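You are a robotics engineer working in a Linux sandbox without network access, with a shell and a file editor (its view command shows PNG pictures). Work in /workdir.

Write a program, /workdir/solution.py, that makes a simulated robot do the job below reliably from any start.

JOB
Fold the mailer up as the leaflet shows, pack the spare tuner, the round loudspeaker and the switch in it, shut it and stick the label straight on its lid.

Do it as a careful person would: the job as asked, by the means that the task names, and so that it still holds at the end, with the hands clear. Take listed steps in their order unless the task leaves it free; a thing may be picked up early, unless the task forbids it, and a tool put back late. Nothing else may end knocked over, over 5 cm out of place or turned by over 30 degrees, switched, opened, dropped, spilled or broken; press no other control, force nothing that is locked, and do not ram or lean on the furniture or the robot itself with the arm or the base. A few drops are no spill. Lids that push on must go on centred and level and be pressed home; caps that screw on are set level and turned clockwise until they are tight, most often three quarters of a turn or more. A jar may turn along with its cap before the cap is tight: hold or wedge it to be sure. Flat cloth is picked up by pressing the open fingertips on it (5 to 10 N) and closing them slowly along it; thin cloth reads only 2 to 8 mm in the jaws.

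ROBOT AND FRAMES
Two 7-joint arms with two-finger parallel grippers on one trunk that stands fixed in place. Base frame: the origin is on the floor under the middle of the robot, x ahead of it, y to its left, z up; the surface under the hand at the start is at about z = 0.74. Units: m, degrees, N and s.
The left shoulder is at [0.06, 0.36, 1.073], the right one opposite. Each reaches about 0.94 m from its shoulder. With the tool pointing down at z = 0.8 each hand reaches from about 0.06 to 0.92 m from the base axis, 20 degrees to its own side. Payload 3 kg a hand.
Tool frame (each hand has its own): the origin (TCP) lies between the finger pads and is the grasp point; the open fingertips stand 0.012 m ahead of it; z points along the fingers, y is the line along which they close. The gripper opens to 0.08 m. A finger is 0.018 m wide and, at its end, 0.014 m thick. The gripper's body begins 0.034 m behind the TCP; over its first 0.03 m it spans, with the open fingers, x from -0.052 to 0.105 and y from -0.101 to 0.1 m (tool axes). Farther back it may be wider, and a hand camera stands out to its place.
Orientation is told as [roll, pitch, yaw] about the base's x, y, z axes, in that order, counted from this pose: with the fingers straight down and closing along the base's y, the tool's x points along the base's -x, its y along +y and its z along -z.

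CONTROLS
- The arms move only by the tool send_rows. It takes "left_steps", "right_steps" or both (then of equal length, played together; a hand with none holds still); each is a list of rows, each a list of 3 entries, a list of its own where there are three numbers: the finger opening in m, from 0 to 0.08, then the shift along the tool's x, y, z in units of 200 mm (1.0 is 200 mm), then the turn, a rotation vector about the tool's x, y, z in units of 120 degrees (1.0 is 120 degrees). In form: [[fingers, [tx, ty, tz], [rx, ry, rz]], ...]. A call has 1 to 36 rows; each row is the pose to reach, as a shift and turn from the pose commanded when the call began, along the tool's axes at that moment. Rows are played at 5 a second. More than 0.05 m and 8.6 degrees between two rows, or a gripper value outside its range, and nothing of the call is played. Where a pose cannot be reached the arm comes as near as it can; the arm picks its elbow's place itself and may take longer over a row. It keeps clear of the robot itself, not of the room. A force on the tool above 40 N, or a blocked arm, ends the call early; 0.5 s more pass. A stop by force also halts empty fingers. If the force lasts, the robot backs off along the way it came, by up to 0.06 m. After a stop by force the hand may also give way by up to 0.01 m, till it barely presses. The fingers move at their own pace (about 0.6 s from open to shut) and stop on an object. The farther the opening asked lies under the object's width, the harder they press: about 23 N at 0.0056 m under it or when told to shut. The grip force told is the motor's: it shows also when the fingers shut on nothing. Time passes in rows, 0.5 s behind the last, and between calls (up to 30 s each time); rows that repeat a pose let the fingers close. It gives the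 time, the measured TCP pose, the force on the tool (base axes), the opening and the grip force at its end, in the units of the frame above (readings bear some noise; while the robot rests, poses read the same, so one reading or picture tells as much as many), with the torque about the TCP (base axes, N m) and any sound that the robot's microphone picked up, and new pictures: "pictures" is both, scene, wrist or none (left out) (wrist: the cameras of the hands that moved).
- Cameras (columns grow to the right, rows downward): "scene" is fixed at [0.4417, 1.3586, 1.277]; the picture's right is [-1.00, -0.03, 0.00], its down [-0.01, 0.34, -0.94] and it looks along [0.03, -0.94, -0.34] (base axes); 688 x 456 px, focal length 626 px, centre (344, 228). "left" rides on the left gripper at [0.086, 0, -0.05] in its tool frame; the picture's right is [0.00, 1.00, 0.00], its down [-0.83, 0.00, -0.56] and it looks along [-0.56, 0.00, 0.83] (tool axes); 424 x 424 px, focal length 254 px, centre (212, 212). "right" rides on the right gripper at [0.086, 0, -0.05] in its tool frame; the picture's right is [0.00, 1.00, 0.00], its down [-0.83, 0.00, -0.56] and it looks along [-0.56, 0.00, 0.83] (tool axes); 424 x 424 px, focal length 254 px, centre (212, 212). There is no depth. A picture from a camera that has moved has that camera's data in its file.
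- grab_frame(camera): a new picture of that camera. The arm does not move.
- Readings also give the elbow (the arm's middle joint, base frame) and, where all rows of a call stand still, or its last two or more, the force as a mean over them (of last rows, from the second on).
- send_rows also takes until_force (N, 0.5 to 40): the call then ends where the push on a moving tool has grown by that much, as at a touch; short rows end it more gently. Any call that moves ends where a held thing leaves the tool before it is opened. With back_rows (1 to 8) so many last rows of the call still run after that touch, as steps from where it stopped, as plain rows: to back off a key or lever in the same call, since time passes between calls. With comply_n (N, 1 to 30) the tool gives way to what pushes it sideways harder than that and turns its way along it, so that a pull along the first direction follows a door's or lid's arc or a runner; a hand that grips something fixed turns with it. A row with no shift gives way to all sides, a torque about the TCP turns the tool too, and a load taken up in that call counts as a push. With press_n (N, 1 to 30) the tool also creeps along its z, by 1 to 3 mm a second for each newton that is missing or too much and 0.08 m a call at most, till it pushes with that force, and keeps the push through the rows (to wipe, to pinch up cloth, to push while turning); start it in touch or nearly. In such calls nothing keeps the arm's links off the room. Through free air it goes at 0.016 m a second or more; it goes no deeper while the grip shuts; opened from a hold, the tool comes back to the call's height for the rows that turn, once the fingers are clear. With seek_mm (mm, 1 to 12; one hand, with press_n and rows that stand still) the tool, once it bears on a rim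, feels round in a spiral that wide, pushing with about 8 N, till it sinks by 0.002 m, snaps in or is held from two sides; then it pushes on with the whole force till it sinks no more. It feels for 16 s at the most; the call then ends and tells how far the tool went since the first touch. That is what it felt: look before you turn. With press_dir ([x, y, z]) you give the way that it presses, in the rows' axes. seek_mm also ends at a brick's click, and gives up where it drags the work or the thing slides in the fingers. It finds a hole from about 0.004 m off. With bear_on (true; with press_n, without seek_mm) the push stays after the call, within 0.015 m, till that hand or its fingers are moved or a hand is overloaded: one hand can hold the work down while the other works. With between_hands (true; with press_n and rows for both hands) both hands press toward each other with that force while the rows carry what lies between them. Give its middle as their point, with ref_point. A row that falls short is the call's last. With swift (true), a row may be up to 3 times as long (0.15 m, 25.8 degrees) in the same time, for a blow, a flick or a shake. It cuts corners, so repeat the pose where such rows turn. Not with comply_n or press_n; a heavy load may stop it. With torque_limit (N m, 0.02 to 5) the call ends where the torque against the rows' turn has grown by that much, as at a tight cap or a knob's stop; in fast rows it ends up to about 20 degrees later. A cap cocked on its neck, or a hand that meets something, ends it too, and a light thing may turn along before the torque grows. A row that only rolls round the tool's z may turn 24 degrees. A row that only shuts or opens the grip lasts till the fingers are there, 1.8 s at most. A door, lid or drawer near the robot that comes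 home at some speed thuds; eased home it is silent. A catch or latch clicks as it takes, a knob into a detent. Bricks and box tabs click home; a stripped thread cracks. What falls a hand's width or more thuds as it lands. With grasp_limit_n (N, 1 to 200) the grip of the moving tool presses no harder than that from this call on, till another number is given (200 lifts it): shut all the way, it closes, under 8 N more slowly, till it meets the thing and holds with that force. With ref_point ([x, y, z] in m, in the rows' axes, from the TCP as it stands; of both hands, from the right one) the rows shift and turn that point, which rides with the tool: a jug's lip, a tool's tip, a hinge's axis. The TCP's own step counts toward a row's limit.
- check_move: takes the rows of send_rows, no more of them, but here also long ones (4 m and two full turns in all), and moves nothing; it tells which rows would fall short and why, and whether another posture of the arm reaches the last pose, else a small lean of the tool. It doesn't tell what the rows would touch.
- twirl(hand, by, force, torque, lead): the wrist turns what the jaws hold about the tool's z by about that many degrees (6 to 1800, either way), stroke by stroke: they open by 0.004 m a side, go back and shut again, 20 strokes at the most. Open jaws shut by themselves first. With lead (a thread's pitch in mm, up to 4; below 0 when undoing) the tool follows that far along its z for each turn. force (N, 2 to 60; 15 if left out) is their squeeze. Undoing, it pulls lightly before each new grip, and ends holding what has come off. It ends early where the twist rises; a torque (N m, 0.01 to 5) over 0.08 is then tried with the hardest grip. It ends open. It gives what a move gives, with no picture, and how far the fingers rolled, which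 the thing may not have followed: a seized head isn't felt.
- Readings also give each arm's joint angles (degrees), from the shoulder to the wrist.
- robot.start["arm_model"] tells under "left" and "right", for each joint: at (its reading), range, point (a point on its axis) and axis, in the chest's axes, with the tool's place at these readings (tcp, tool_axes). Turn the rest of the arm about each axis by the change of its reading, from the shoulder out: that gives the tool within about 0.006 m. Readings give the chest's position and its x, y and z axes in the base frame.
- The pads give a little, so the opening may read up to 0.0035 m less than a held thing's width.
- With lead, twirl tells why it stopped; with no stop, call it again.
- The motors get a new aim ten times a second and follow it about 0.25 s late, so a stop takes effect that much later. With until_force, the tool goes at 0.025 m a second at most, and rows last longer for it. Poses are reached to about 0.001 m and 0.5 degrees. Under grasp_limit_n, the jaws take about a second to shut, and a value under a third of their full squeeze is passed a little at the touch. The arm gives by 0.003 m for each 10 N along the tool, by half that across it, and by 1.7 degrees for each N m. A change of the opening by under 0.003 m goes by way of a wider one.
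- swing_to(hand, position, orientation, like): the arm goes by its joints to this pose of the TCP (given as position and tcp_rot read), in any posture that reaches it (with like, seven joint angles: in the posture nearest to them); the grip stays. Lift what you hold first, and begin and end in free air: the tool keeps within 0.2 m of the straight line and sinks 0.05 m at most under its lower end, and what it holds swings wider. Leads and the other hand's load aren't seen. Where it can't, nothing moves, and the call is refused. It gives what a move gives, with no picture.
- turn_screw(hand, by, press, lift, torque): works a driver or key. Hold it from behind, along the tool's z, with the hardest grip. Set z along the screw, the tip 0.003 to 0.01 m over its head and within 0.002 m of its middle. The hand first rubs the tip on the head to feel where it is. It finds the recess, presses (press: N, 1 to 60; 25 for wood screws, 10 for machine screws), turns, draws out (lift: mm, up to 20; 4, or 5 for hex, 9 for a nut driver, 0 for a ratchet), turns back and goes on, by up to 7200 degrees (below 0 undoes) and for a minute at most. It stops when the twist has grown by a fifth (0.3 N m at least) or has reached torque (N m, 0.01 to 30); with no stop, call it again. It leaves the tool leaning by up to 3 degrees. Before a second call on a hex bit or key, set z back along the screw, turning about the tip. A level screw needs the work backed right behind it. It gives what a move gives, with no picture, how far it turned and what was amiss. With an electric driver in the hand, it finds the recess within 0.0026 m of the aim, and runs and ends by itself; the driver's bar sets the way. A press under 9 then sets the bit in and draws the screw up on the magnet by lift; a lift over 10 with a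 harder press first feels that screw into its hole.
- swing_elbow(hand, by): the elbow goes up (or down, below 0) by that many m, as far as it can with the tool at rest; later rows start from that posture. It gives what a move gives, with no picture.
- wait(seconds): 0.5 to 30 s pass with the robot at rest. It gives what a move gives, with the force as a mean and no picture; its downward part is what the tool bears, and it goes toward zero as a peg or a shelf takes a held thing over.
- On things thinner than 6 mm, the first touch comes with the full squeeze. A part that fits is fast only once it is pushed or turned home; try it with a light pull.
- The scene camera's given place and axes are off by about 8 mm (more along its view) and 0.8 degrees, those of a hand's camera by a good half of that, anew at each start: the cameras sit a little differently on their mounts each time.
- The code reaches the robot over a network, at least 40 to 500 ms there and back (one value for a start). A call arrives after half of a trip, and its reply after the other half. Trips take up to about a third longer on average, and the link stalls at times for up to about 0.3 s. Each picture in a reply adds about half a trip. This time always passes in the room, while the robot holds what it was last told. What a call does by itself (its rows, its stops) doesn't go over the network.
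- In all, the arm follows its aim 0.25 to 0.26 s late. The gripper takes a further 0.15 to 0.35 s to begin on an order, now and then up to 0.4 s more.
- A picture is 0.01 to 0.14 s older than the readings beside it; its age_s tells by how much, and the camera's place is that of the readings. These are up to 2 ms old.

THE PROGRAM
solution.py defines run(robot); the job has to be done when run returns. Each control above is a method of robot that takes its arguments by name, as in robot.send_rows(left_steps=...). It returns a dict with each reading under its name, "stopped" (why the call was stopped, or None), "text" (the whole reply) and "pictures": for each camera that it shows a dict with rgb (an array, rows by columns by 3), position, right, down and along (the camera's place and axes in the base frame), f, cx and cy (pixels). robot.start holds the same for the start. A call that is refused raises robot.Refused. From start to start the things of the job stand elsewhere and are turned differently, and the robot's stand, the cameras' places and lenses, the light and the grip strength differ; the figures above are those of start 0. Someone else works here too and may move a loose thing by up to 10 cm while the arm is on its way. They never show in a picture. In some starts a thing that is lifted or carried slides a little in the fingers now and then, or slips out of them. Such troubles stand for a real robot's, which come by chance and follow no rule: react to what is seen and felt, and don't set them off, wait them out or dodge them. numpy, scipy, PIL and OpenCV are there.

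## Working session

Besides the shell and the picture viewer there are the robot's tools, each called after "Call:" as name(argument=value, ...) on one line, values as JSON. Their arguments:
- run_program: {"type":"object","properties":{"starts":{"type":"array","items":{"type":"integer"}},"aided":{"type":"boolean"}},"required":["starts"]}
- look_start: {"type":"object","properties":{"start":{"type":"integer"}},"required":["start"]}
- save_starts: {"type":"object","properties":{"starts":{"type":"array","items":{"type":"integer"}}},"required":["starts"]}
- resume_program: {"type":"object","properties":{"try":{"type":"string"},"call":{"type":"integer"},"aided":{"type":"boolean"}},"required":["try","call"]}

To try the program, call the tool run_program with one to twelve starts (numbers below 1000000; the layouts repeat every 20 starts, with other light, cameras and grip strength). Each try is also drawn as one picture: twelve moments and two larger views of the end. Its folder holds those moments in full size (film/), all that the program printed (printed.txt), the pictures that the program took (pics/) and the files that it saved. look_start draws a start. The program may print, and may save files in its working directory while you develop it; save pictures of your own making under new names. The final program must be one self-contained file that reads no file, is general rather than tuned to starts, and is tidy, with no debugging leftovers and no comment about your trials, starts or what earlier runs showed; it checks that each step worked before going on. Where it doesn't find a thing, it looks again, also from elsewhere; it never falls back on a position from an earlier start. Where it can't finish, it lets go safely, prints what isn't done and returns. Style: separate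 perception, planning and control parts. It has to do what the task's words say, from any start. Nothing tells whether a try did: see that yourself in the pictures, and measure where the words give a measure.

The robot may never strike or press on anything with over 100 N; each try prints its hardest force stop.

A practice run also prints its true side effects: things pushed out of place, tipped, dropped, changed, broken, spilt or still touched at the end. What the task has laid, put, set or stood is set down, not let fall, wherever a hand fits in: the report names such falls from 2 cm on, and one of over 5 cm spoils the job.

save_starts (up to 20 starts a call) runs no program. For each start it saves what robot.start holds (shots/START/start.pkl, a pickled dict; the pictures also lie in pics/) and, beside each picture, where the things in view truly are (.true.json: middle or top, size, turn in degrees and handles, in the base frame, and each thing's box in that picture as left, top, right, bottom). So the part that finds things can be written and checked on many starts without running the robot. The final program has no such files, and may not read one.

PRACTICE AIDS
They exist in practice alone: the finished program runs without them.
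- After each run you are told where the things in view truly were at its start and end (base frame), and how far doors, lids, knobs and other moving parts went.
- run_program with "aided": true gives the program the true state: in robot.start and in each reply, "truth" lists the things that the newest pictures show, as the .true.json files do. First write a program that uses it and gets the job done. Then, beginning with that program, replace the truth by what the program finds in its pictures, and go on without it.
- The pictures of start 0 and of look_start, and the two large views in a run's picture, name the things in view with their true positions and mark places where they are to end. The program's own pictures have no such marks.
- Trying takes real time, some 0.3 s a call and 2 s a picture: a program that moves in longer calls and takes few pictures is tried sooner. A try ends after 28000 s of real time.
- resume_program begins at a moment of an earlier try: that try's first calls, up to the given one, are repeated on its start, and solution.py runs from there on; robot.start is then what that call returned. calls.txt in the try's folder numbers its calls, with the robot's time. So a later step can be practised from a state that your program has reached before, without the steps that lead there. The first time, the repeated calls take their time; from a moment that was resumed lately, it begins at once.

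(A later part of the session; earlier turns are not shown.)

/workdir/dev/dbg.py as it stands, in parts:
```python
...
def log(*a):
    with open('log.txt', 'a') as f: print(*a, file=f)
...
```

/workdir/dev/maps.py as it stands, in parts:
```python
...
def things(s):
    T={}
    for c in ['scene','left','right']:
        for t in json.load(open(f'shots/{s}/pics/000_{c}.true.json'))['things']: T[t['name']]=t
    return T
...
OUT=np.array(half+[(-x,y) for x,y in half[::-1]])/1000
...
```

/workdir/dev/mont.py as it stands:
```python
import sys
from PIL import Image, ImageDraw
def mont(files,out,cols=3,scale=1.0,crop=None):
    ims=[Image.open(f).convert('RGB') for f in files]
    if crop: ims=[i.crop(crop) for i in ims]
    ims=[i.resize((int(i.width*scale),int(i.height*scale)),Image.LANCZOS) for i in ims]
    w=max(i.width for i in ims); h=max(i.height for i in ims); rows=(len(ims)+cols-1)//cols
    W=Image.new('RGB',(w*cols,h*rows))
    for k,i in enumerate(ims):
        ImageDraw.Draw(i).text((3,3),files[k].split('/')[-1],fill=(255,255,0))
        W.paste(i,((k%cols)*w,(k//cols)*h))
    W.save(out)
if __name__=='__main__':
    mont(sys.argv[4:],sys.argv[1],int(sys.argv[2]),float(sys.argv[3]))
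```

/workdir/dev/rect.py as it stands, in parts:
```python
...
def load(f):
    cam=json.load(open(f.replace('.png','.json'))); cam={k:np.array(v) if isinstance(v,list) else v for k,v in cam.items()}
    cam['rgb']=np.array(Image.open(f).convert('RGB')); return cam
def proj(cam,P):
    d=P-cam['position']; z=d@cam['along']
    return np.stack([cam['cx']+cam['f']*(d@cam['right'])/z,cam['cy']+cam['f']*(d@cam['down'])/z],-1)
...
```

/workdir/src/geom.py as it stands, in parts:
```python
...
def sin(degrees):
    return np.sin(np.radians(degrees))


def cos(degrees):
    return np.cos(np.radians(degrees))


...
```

View /workdir/view/m.png

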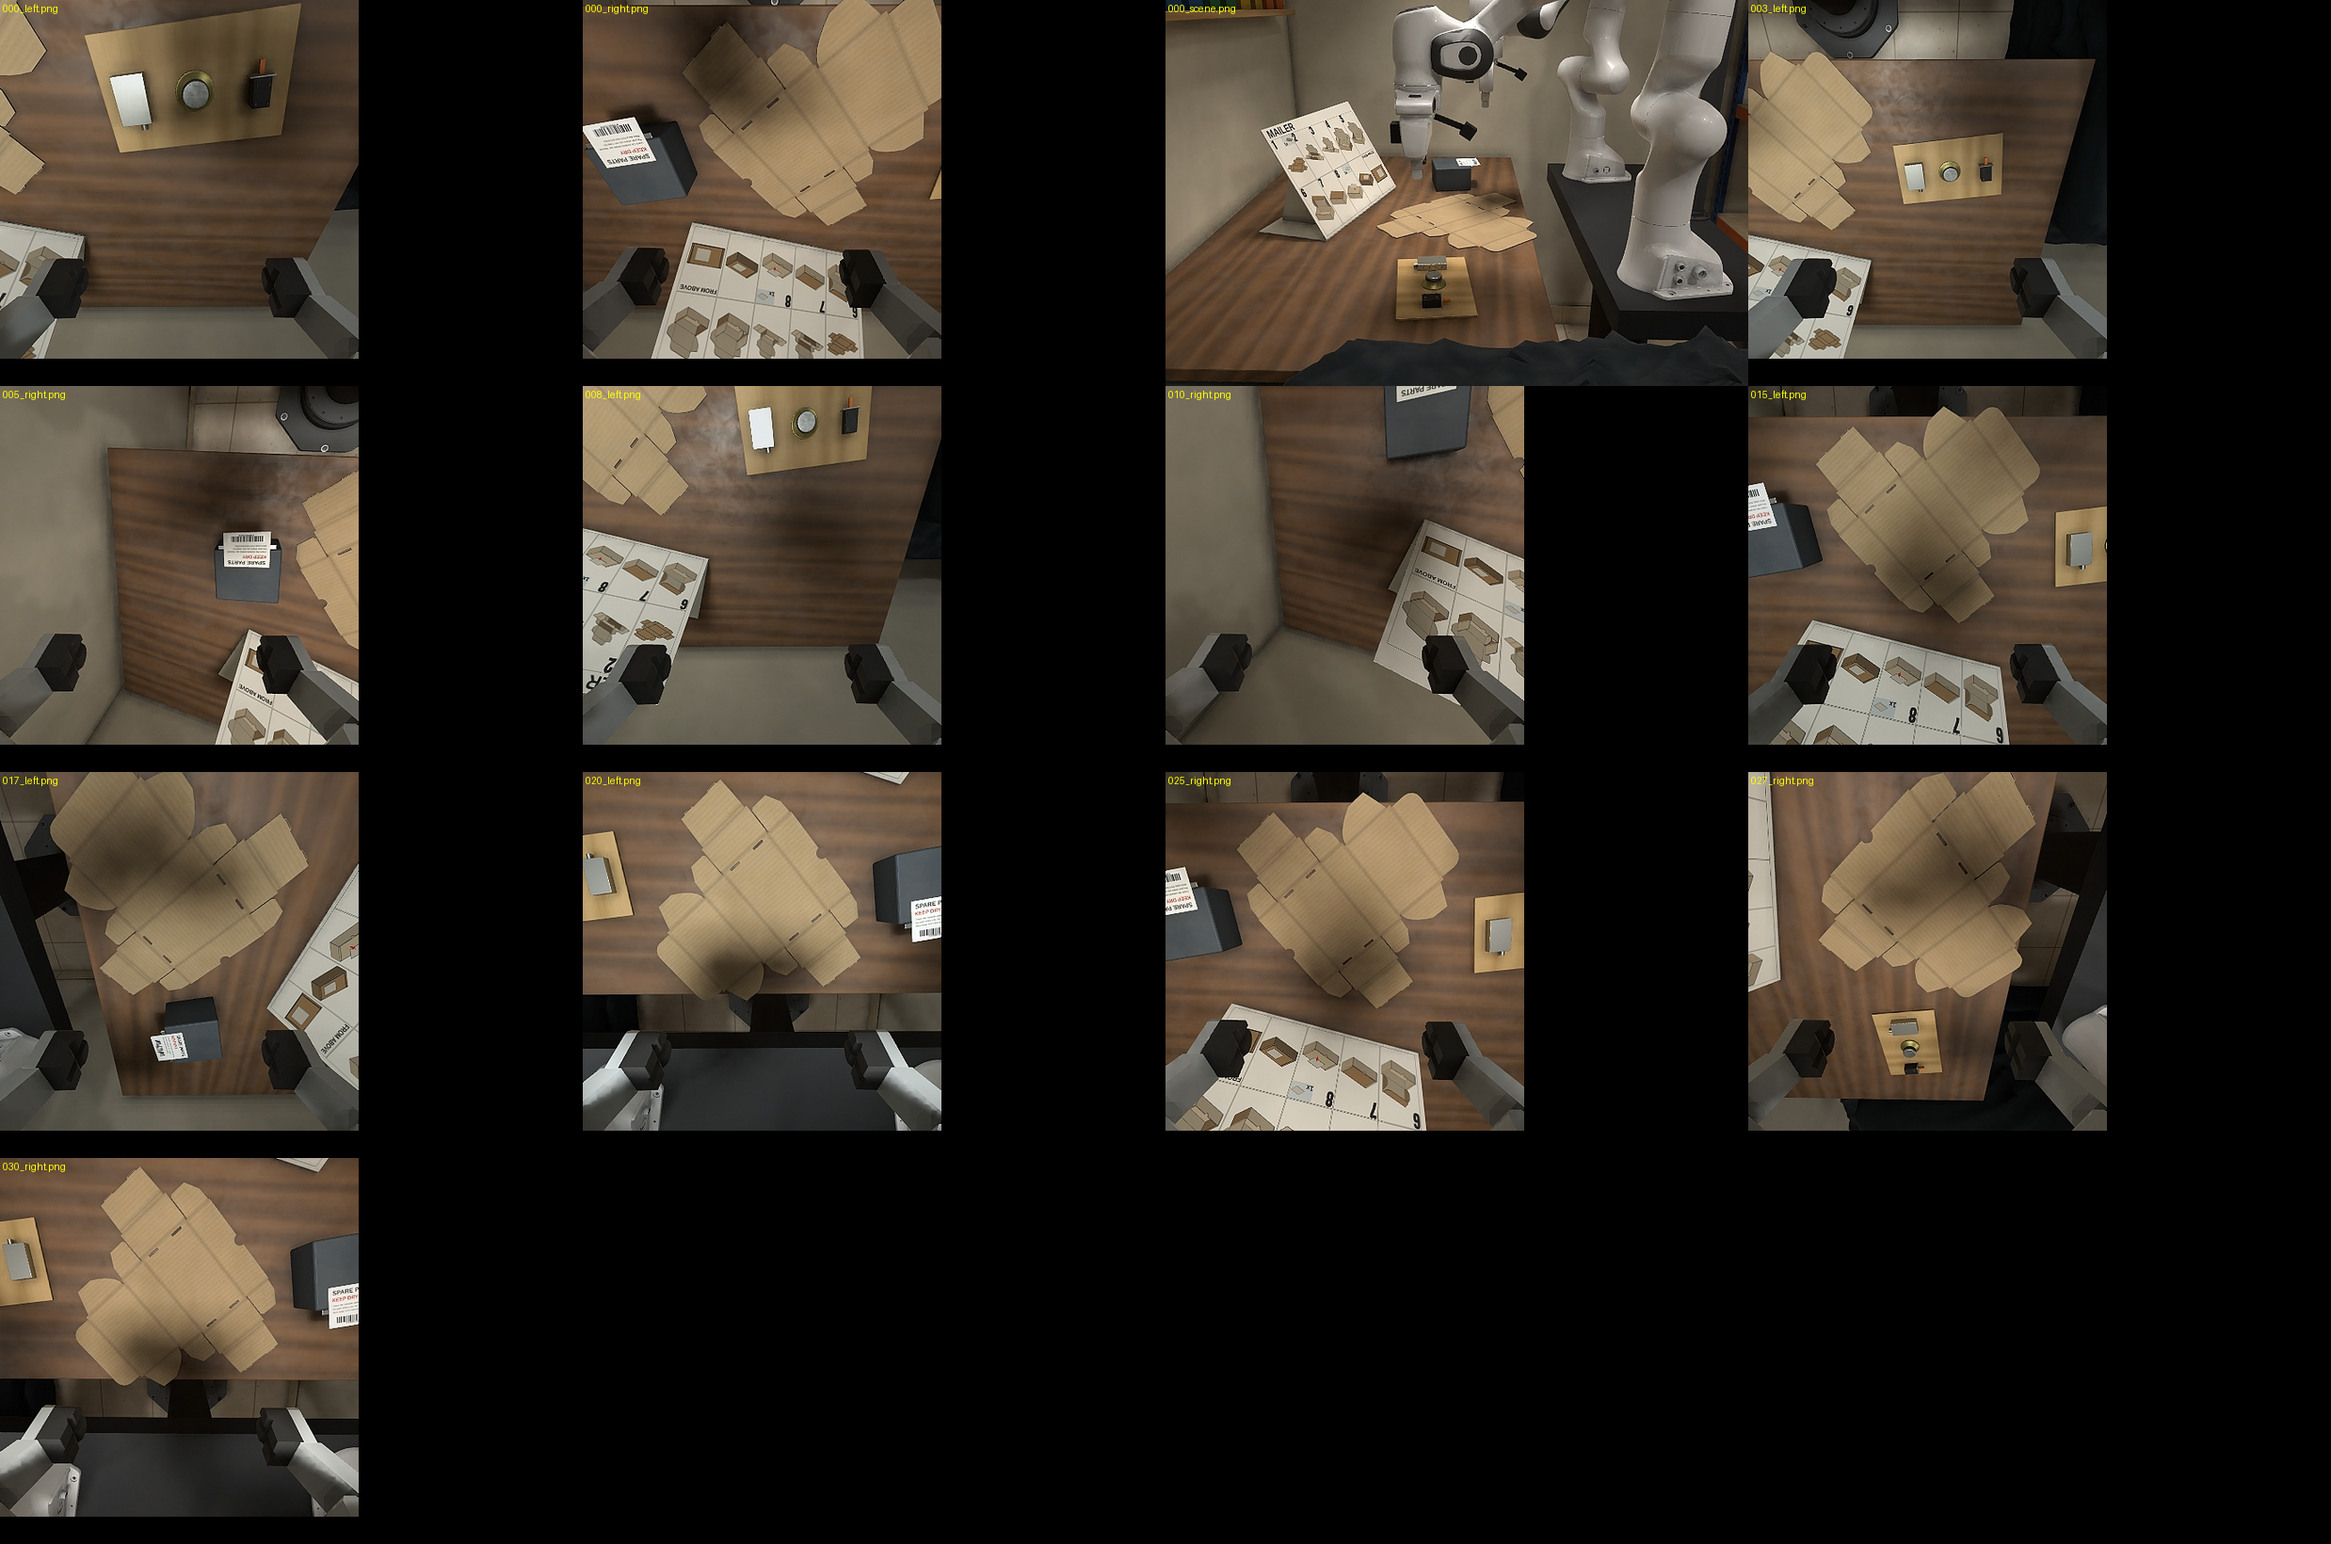

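View /workdir/view/maps.png

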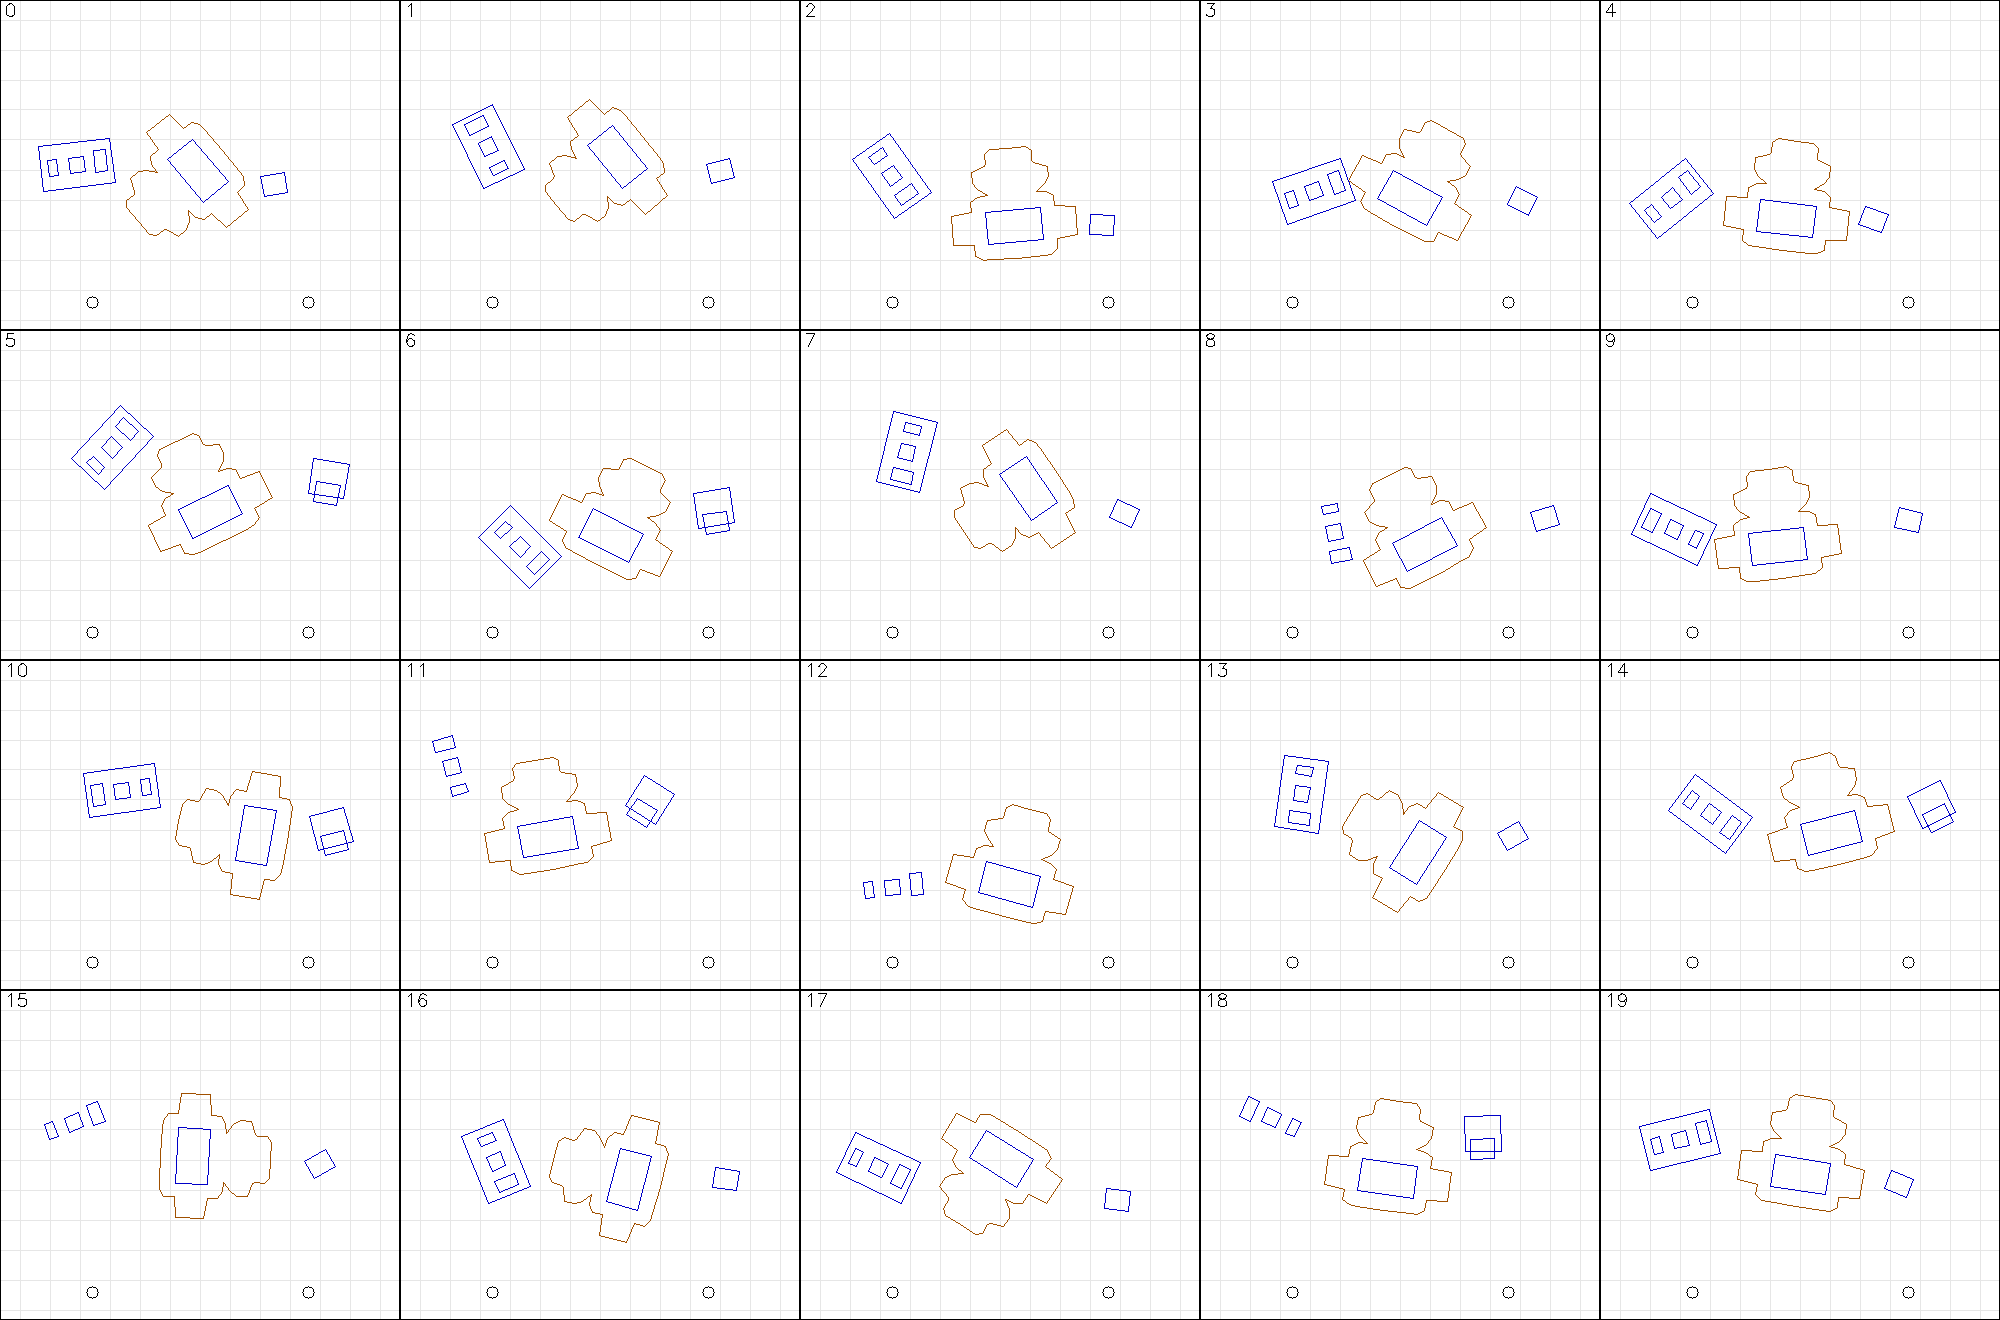

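```bash
cd /workdir; cat > dev/x0.py <<'E'
import sys,glob,json; sys.path[:0]=['dev','src']
import numpy as np, cv2
from rect import load,proj
from maps import things,OUT
np.set_printoptions(precision=2,suppress=True,linewidth=200)
def R(y): y=np.radians(y); return np.array([[np.cos(y),-np.sin(y)],[np.sin(y),np.cos(y)]])
def mask(cam,P,z):
    m=np.zeros(cam['rgb'].shape[:2],np.uint8); cv2.fillPoly(m,[proj(cam,np.c_[P,np.full(len(P),z)]).astype(np.int32)],1); m[280:]=0; return m
k=lambda n:np.ones((n,n),np.uint8)
for s in range(20):
    T=things(s); m=T['mailer']
    for h in('left','right'):
        cam=load(f'shots/{s}/pics/000_{h}.png'); im=cv2.GaussianBlur(cam['rgb'].astype(np.float32),(0,0),1)+1
        L=np.log(im); F=np.dstack([L[...,0]-L[...,1],L[...,1]-L[...,2],im[...,1]])
        M=mask(cam,OUT@R(m['yaw']).T+m['centre'][:2],.743); c=cv2.erode(M,k(15))>0; t=(cv2.dilate(M,k(41))>0)&(cv2.dilate(M,k(17))==0); t[280:]=0
        o=f'{s:2d}{h[0]} f{cam["f"]:.0f}'
        for n,q in(('card',c),('tab',t)):
            if q.sum()>800: p=np.percentile(F[q],[10,50,90],axis=0); o+=f' {n} {p[:,0]} {p[:,1]} {p[:,2].round().astype(int)}'
        b=[v for n,v in T.items() if 'board' in n]
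        if b:
            b=b[0]; q=cv2.erode(mask(cam,np.array([[1,1],[1,-1],[-1,-1],[-1,1]])*[.075,.12]@R(b['yaw']).T+b['centre'][:2],.746),k(11))>0
            if q.sum()>800: o+=f' board {np.median(F[q],0)}'
        if 'card' in o: print(o)
E
python dev/x0.py; python -c "
import json
print(json.load(open('/workdir/shots/0/pics/000_left.json')))
import sys; sys.path.insert(0,'/workdir/dev')
from maps import things
print(sorted({n for s in range(20) for n in things(s)}))"
```

```text
 0l f254 card [0.13 0.14 0.14] [0.27 0.28 0.29] [142 149 152] tab [0.19 0.23 0.27] [0.19 0.26 0.32] [79 88 99] board [ 0.19  0.39 77.45]
 0r f254 card [0.17 0.17 0.21] [0.3  0.31 0.35] [ 69 136 144] tab [0.18 0.27 0.31] [0.17 0.29 0.37] [40 76 89]
 1l f254 card [0.15 0.15 0.15] [0.31 0.31 0.32] [164 168 171] tab [0.02 0.23 0.27] [0.1  0.26 0.32] [ 92 105 187] board [  0.17   0.37 145.06]
 1r f254 card [0.14 0.15 0.17] [0.31 0.33 0.35] [ 83 147 166] tab [0.01 0.23 0.28] [0.1  0.3  0.42] [ 36  78 188]
 2r f254 card [0.19 0.21 0.23] [0.34 0.36 0.38] [ 79 116 149] tab [0.25 0.28 0.32] [0.26 0.31 0.39] [39 78 96]
 3l f254 card [0.14 0.15 0.15] [0.27 0.28 0.29] [162 170 176] tab [0.04 0.21 0.26] [0.08 0.24 0.31] [101 112 223] board [  0.17   0.33 135.54]
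 3r f254 card [0.15 0.18 0.2 ] [0.29 0.32 0.35] [ 66 118 151] tab [0.03 0.25 0.3 ] [0.09 0.27 0.37] [ 37  70 160]
 4l f254 card [0.11 0.12 0.13] [0.23 0.24 0.26] [107 129 137] tab [0.14 0.19 0.25] [0.13 0.19 0.28] [47 78 87] board [ 0.15  0.34 99.22]
 4r f254 card [0.1  0.12 0.14] [0.26 0.28 0.32] [ 61  85 128] tab [0.15 0.18 0.25] [0.17 0.22 0.35] [31 66 92]
 5l f254 card [0.06 0.1  0.14] [0.24 0.25 0.26] [220 231 240] tab [0.16 0.23 0.27] [0.16 0.24 0.3 ] [126 146 174] board [  0.18   0.36 179.09]
 5r f254 card [0.2  0.21 0.25] [0.25 0.27 0.32] [109 172 183] tab [0.26 0.29 0.32] [0.19 0.24 0.29] [ 53 101 116]
 6l f254 card [0.14 0.14 0.15] [0.32 0.34 0.35] [139 147 152] tab [0.15 0.22 0.25] [0.18 0.27 0.32] [ 84  90 110] board [  0.19   0.42 117.35]
 6r f254 card [0.15 0.17 0.19] [0.3  0.32 0.34] [102 137 160] tab [0.04 0.22 0.25] [0.1  0.23 0.29] [ 51  83 177]
 7l f254 card [0.21 0.22 0.22] [0.34 0.36 0.37] [138 146 150] tab [0.09 0.3  0.34] [0.14 0.3  0.38] [ 78  91 183] board [  0.25   0.47 120.63]
 7r f254 card [0.18 0.19 0.23] [0.33 0.35 0.4 ] [ 60 118 129] tab [0.06 0.27 0.31] [0.11 0.3  0.36] [ 50  70 167]
 8l f254 card [0.12 0.12 0.12] [0.22 0.23 0.24] [180 189 191] tab [0.15 0.17 0.2 ] [0.15 0.18 0.23] [115 126 144]
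 8r f254 card [0.14 0.15 0.19] [0.22 0.24 0.31] [ 66 169 199] tab [0.2  0.24 0.28] [0.17 0.22 0.3 ] [ 41  84 116]
 9l f254 card [0.17 0.18 0.19] [0.32 0.34 0.35] [116 129 133] tab [0.21 0.27 0.31] [0.24 0.31 0.39] [69 81 91] board [  0.21   0.42 108.19]
 9r f254 card [0.16 0.18 0.2 ] [0.33 0.35 0.37] [ 84 112 129] tab [0.23 0.26 0.29] [0.26 0.31 0.37] [43 70 83]
10l f254 card [0.12 0.13 0.13] [0.27 0.29 0.3 ] [134 139 143] tab [0.11 0.21 0.24] [0.12 0.24 0.29] [ 77  89 111] board [ 0.19  0.4  77.08]
10r f254 card [0.2  0.22 0.26] [0.33 0.35 0.41] [ 53 108 131] tab [0.29 0.32 0.39] [0.3  0.35 0.5 ] [21 60 77]
11l f254 card [0.14 0.14 0.15] [0.26 0.27 0.28] [145 162 169] tab [0.1  0.22 0.27] [0.15 0.22 0.3 ] [ 83  96 119]
11r f254 card [0.12 0.12 0.15] [0.29 0.3  0.32] [ 83 134 143] tab [0.19 0.23 0.26] [0.24 0.29 0.36] [37 69 81]
12r f254 card [0.17 0.19 0.22] [0.29 0.32 0.4 ] [ 46  89 142] tab [0.23 0.25 0.28] [0.22 0.27 0.31] [ 76  96 108]
13l f254 card [0.21 0.21 0.22] [0.28 0.29 0.3 ] [166 174 181] tab [0.25 0.3  0.34] [0.19 0.26 0.33] [ 96 111 126] board [  0.24   0.4  137.96]
13r f254 card [-0.   0.   0.2] [-0.    0.05  0.28] [171 255 256] tab [0.16 0.23 0.25] [0.17 0.2  0.25] [124 196 219]
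14r f254 card [0.17 0.18 0.2 ] [0.32 0.34 0.36] [ 79 120 131] tab [0.24 0.27 0.31] [0.26 0.32 0.4 ] [34 57 72]
15l f254 card [0.11 0.12 0.13] [0.21 0.22 0.25] [126 150 157] tab [0.16 0.19 0.24] [0.14 0.18 0.26] [ 86  97 109]
15r f254 card [0.17 0.18 0.21] [0.26 0.28 0.32] [ 78 133 156] tab [0.22 0.27 0.3 ] [0.17 0.24 0.29] [ 67  92 106]
16l f254 card [0.15 0.15 0.16] [0.24 0.25 0.26] [155 166 173] tab [0.15 0.23 0.27] [0.13 0.21 0.28] [ 92 106 132] board [  0.2    0.36 104.98]
16r f254 card [0.13 0.14 0.17] [0.23 0.26 0.3 ] [ 79 151 188] tab [0.18 0.21 0.24] [0.17 0.21 0.26] [ 73 102 115]
17l f254 card [0.11 0.12 0.13] [0.21 0.22 0.24] [127 139 143] tab [0.16 0.21 0.23] [0.12 0.18 0.23] [72 86 97] board [  0.16   0.3  111.51]
17r f254 card [0.11 0.12 0.14] [0.22 0.23 0.25] [ 80 121 134] tab [0.16 0.21 0.23] [0.14 0.21 0.26] [44 65 77]
18l f254 card [0.12 0.12 0.13] [0.23 0.25 0.26] [158 169 175] tab [0.15 0.2  0.25] [0.17 0.24 0.31] [ 78 101 121]
18r f254 card [0.14 0.15 0.18] [0.25 0.26 0.29] [ 94 151 163] tab [0.22 0.25 0.28] [0.21 0.26 0.31] [51 86 98]
19l f254 card [0.12 0.13 0.13] [0.27 0.28 0.3 ] [146 161 169] tab [0.19 0.21 0.27] [0.2  0.24 0.33] [ 87  98 109] board [  0.16   0.39 139.27]
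19r f254 card [0.13 0.14 0.17] [0.27 0.28 0.3 ] [ 83 142 158] tab [0.12 0.22 0.26] [0.11 0.24 0.31] [ 58  90 103] board [  0.17   0.37 116.16]
{'position': [0.4562, 0.389, 1.0424], 'right': [0.0008, 1.0, 0.0009], 'down': [0.8264, -0.0011, 0.5632], 'along': [0.5632, 0.0003, -0.8264], 'f': 254.5, 'cx': 212.0, 'cy': 212.0, 'age_s': 0.03}
['label', 'label feeder', 'mailer', 'mailer back wall', 'mailer front wall', 'mailer inside', 'mailer leaflet', 'mailer left back ear', 'mailer left front ear', 'mailer left inner wall', 'mailer left lid wing', 'mailer left outer wall', 'mailer left wall top', 'mailer lid', 'mailer right back ear', 'mailer right front ear', 'mailer right inner wall', 'mailer right lid wing', 'mailer right outer wall', 'mailer right wall top', 'mailer tuck flap', 'order board', 'round loudspeaker', 'spare tuner', 'switch']
```

```bash
cd /workdir; for r in runs/0[234]*; do echo $r $(ls $r/pics/*.png | grep -v scene | wc -l); done | tr '\n' ' '; cat > dev/x0.py <<'E'
import sys,glob,json; sys.path[:0]=['dev','src']
import numpy as np, cv2
from rect import load
fs=['runs/059_start0/pics/025_right.png','shots/13/pics/000_right.png','runs/059_start8/pics/015_left.png']+sorted(glob.glob('runs/041_start16/pics/*left.png'))[3:4]
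rows=[]
for f in fs:
    rgb=load(f)['rgb']; im=cv2.GaussianBlur(rgb.astype(np.float32),(0,0),0.8)+3; L=np.log(im)
    y=2*L[...,1]-L[...,0]-L[...,2]
    rows.append(np.vstack([rgb[:330,:,::-1],cv2.applyColorMap(np.clip((y+0.1)/0.4*255,0,255).astype(np.uint8),cv2.COLORMAP_TURBO)[:330]]))
cv2.imwrite('view/m.png',np.hstack(rows))
E
python dev/x0.py
```

```text
runs/020_start16 2 runs/021_start16 0 runs/022_start16 0 runs/023_start16 2 runs/024_start16 2 runs/025_start16 5 runs/026_start16 5 runs/027_start16 6 runs/028_start16 0 runs/029_start16 2 runs/030_start16 12 runs/031_start16 8 runs/032_start16 8 runs/033_start16 4 runs/034_start16 3 runs/035_start16 0 runs/036_start16 2 runs/037_start16 2 runs/038_start16 1 runs/039_start16 2 runs/040_start16 1 runs/041_start16 12 runs/042_start16 3 runs/043_start16 1 runs/044_start16 7 runs/045_start16 13 runs/046_start16 9 runs/047_start1 9 runs/048_start11 3 runs/049_start11 17 ls: cannot access 'runs/028_start16/pics/*.png': No such file or directory
ls: cannot access 'runs/035_start16/pics/*.png': No such file or directory
```

View /workdir/view/m.png

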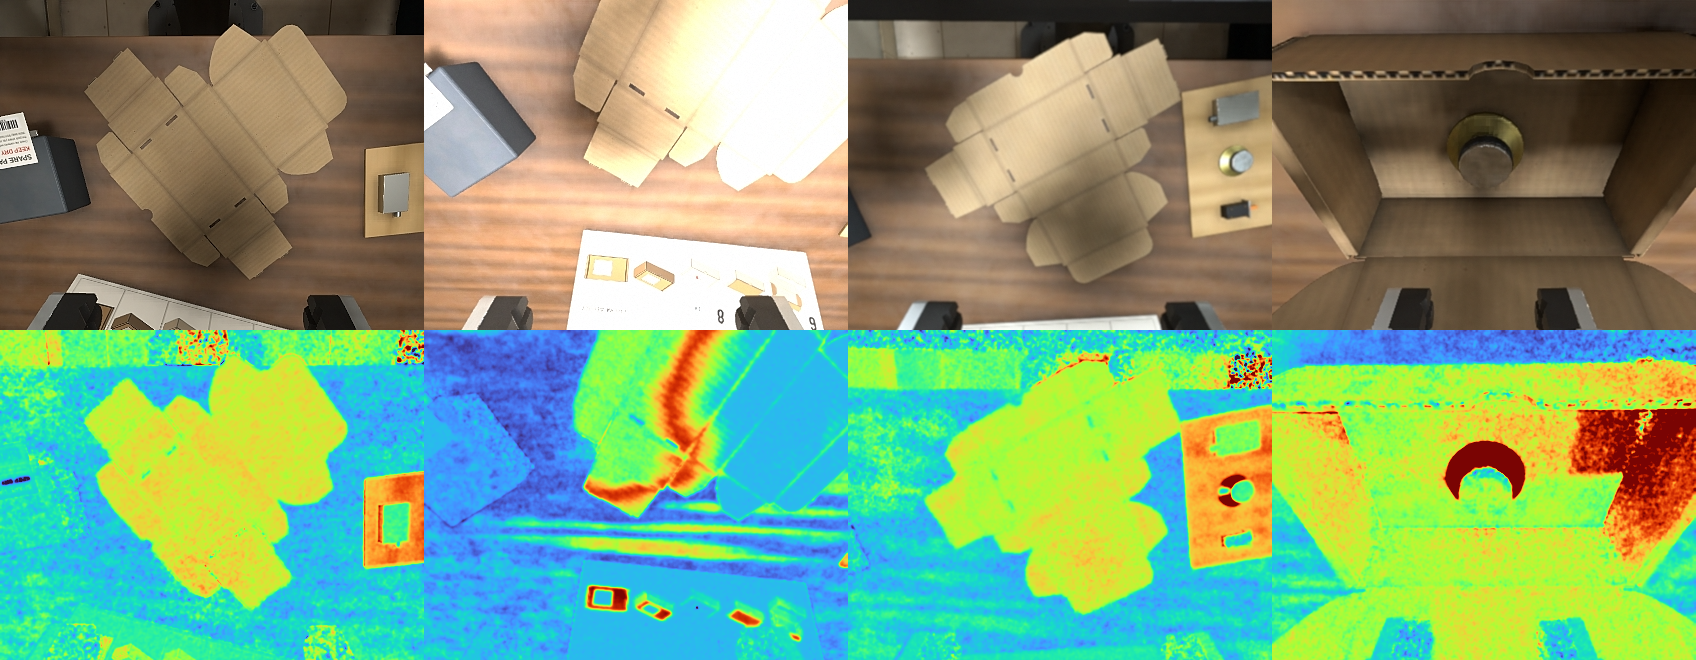

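```bash
cd /workdir; python - <<'E'
import sys; sys.path.insert(0,'dev')
from maps import things
for s in range(20):
    T=things(s)
    for n in ('mailer leaflet',):
        if n in T: print(s,{k:v for k,v in T[n].items() if k not in('name','box')})
for n in ('label','label feeder','order board','round loudspeaker','spare tuner','switch'): print({k:v for k,v in things(5)[n].items() if k!='box'})
E
tail -3 runs/043_start16/calls.txt | cut -c1-200; python dev/mont.py view/m.png 3 1.0 runs/059_start2/pics/005_right.png runs/059_start11/pics/005_right.png runs/059_start8/pics/005_right.png
```

```text
1 {'centre': [0.833, -0.058, 0.873], 'size': [0.42, 0.193, 0.265], 'yaw': -95.0, 'tilt': 0, 'foot_top_z': [0.74, 1.005]}
2 {'centre': [0.733, -0.134, 0.873], 'size': [0.42, 0.193, 0.265], 'yaw': -92.0, 'tilt': 0, 'foot_top_z': [0.74, 1.005]}
3 {'centre': [0.768, -0.146, 0.873], 'size': [0.42, 0.193, 0.265], 'yaw': -99.0, 'tilt': 0, 'foot_top_z': [0.74, 1.005]}
4 {'centre': [0.736, 0.159, 0.873], 'size': [0.42, 0.193, 0.265], 'yaw': -77.0, 'tilt': 0, 'foot_top_z': [0.74, 1.005]}
5 {'centre': [0.881, -0.11, 0.873], 'size': [0.42, 0.193, 0.265], 'yaw': -99.0, 'tilt': 0, 'foot_top_z': [0.74, 1.005]}
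6 {'centre': [0.733, -0.047, 0.873], 'size': [0.42, 0.193, 0.265], 'yaw': -79.0, 'tilt': 0, 'foot_top_z': [0.74, 1.005]}
9 {'centre': [0.783, -0.049, 0.873], 'size': [0.42, 0.193, 0.265], 'yaw': -97.0, 'tilt': 0, 'foot_top_z': [0.74, 1.005]}
12 {'centre': [0.735, 0.023, 0.873], 'size': [0.42, 0.193, 0.265], 'yaw': -82.0, 'tilt': 0, 'foot_top_z': [0.74, 1.005]}
17 {'centre': [0.769, -0.082, 0.873], 'size': [0.42, 0.193, 0.265], 'yaw': -102.0, 'tilt': 0, 'foot_top_z': [0.74, 1.005]}
{'name': 'label', 'centre': [0.522, -0.422, 0.815], 'size': [0.08, 0.066, 0.0], 'yaw': -99.0, 'tilt': 0, 'foot_top_z': [0.815, 0.816]}
{'name': 'label feeder', 'centre': [0.571, -0.429, 0.777], 'size': [0.12, 0.118, 0.075], 'yaw': -99.0, 'tilt': 0, 'foot_top_z': [0.74, 0.815]}
{'name': 'order board', 'centre': [0.675, 0.293, 0.743], 'size': [0.15, 0.24, 0.006], 'yaw': -133.0, 'tilt': 0, 'foot_top_z': [0.74, 0.746]}
{'name': 'round loudspeaker', 'centre': [0.675, 0.293, 0.757], 'size': [0.05, 0.05, 0.022], 'yaw': -133.0, 'tilt': 0, 'foot_top_z': [0.746, 0.768]}
{'name': 'spare tuner', 'centre': [0.737, 0.243, 0.753], 'size': [0.04, 0.071, 0.015], 'yaw': -43.0, 'tilt': 0, 'foot_top_z': [0.746, 0.761]}
{'name': 'switch', 'centre': [0.616, 0.347, 0.755], 'size': [0.054, 0.03, 0.019], 'yaw': -133.0, 'tilt': 0, 'foot_top_z': [0.746, 0.765]}
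393 859.8 s grab_frame
394 880.6 s wait
395 880.8 s grab_frameTraceback (most recent call last):
  File "/workdir/dev/mont.py", line 14, in <module>
    mont(sys.argv[4:],sys.argv[1],int(sys.argv[2]),float(sys.argv[3]))
    ~~~~^^^^^^^^^^^^^^^^^^^^^^^^^^^^^^^^^^^^^^^^^^^^^^^^^^^^^^^^^^^^^^
  File "/workdir/dev/mont.py", line 4, in mont
    ims=[Image.open(f).convert('RGB') for f in files]
         ~~~~~~~~~~^^^
    fp = builtins.open(filename, "rb")
FileNotFoundError: [Errno 2] No such file or directory: 'runs/059_start2/pics/005_right.png'
```

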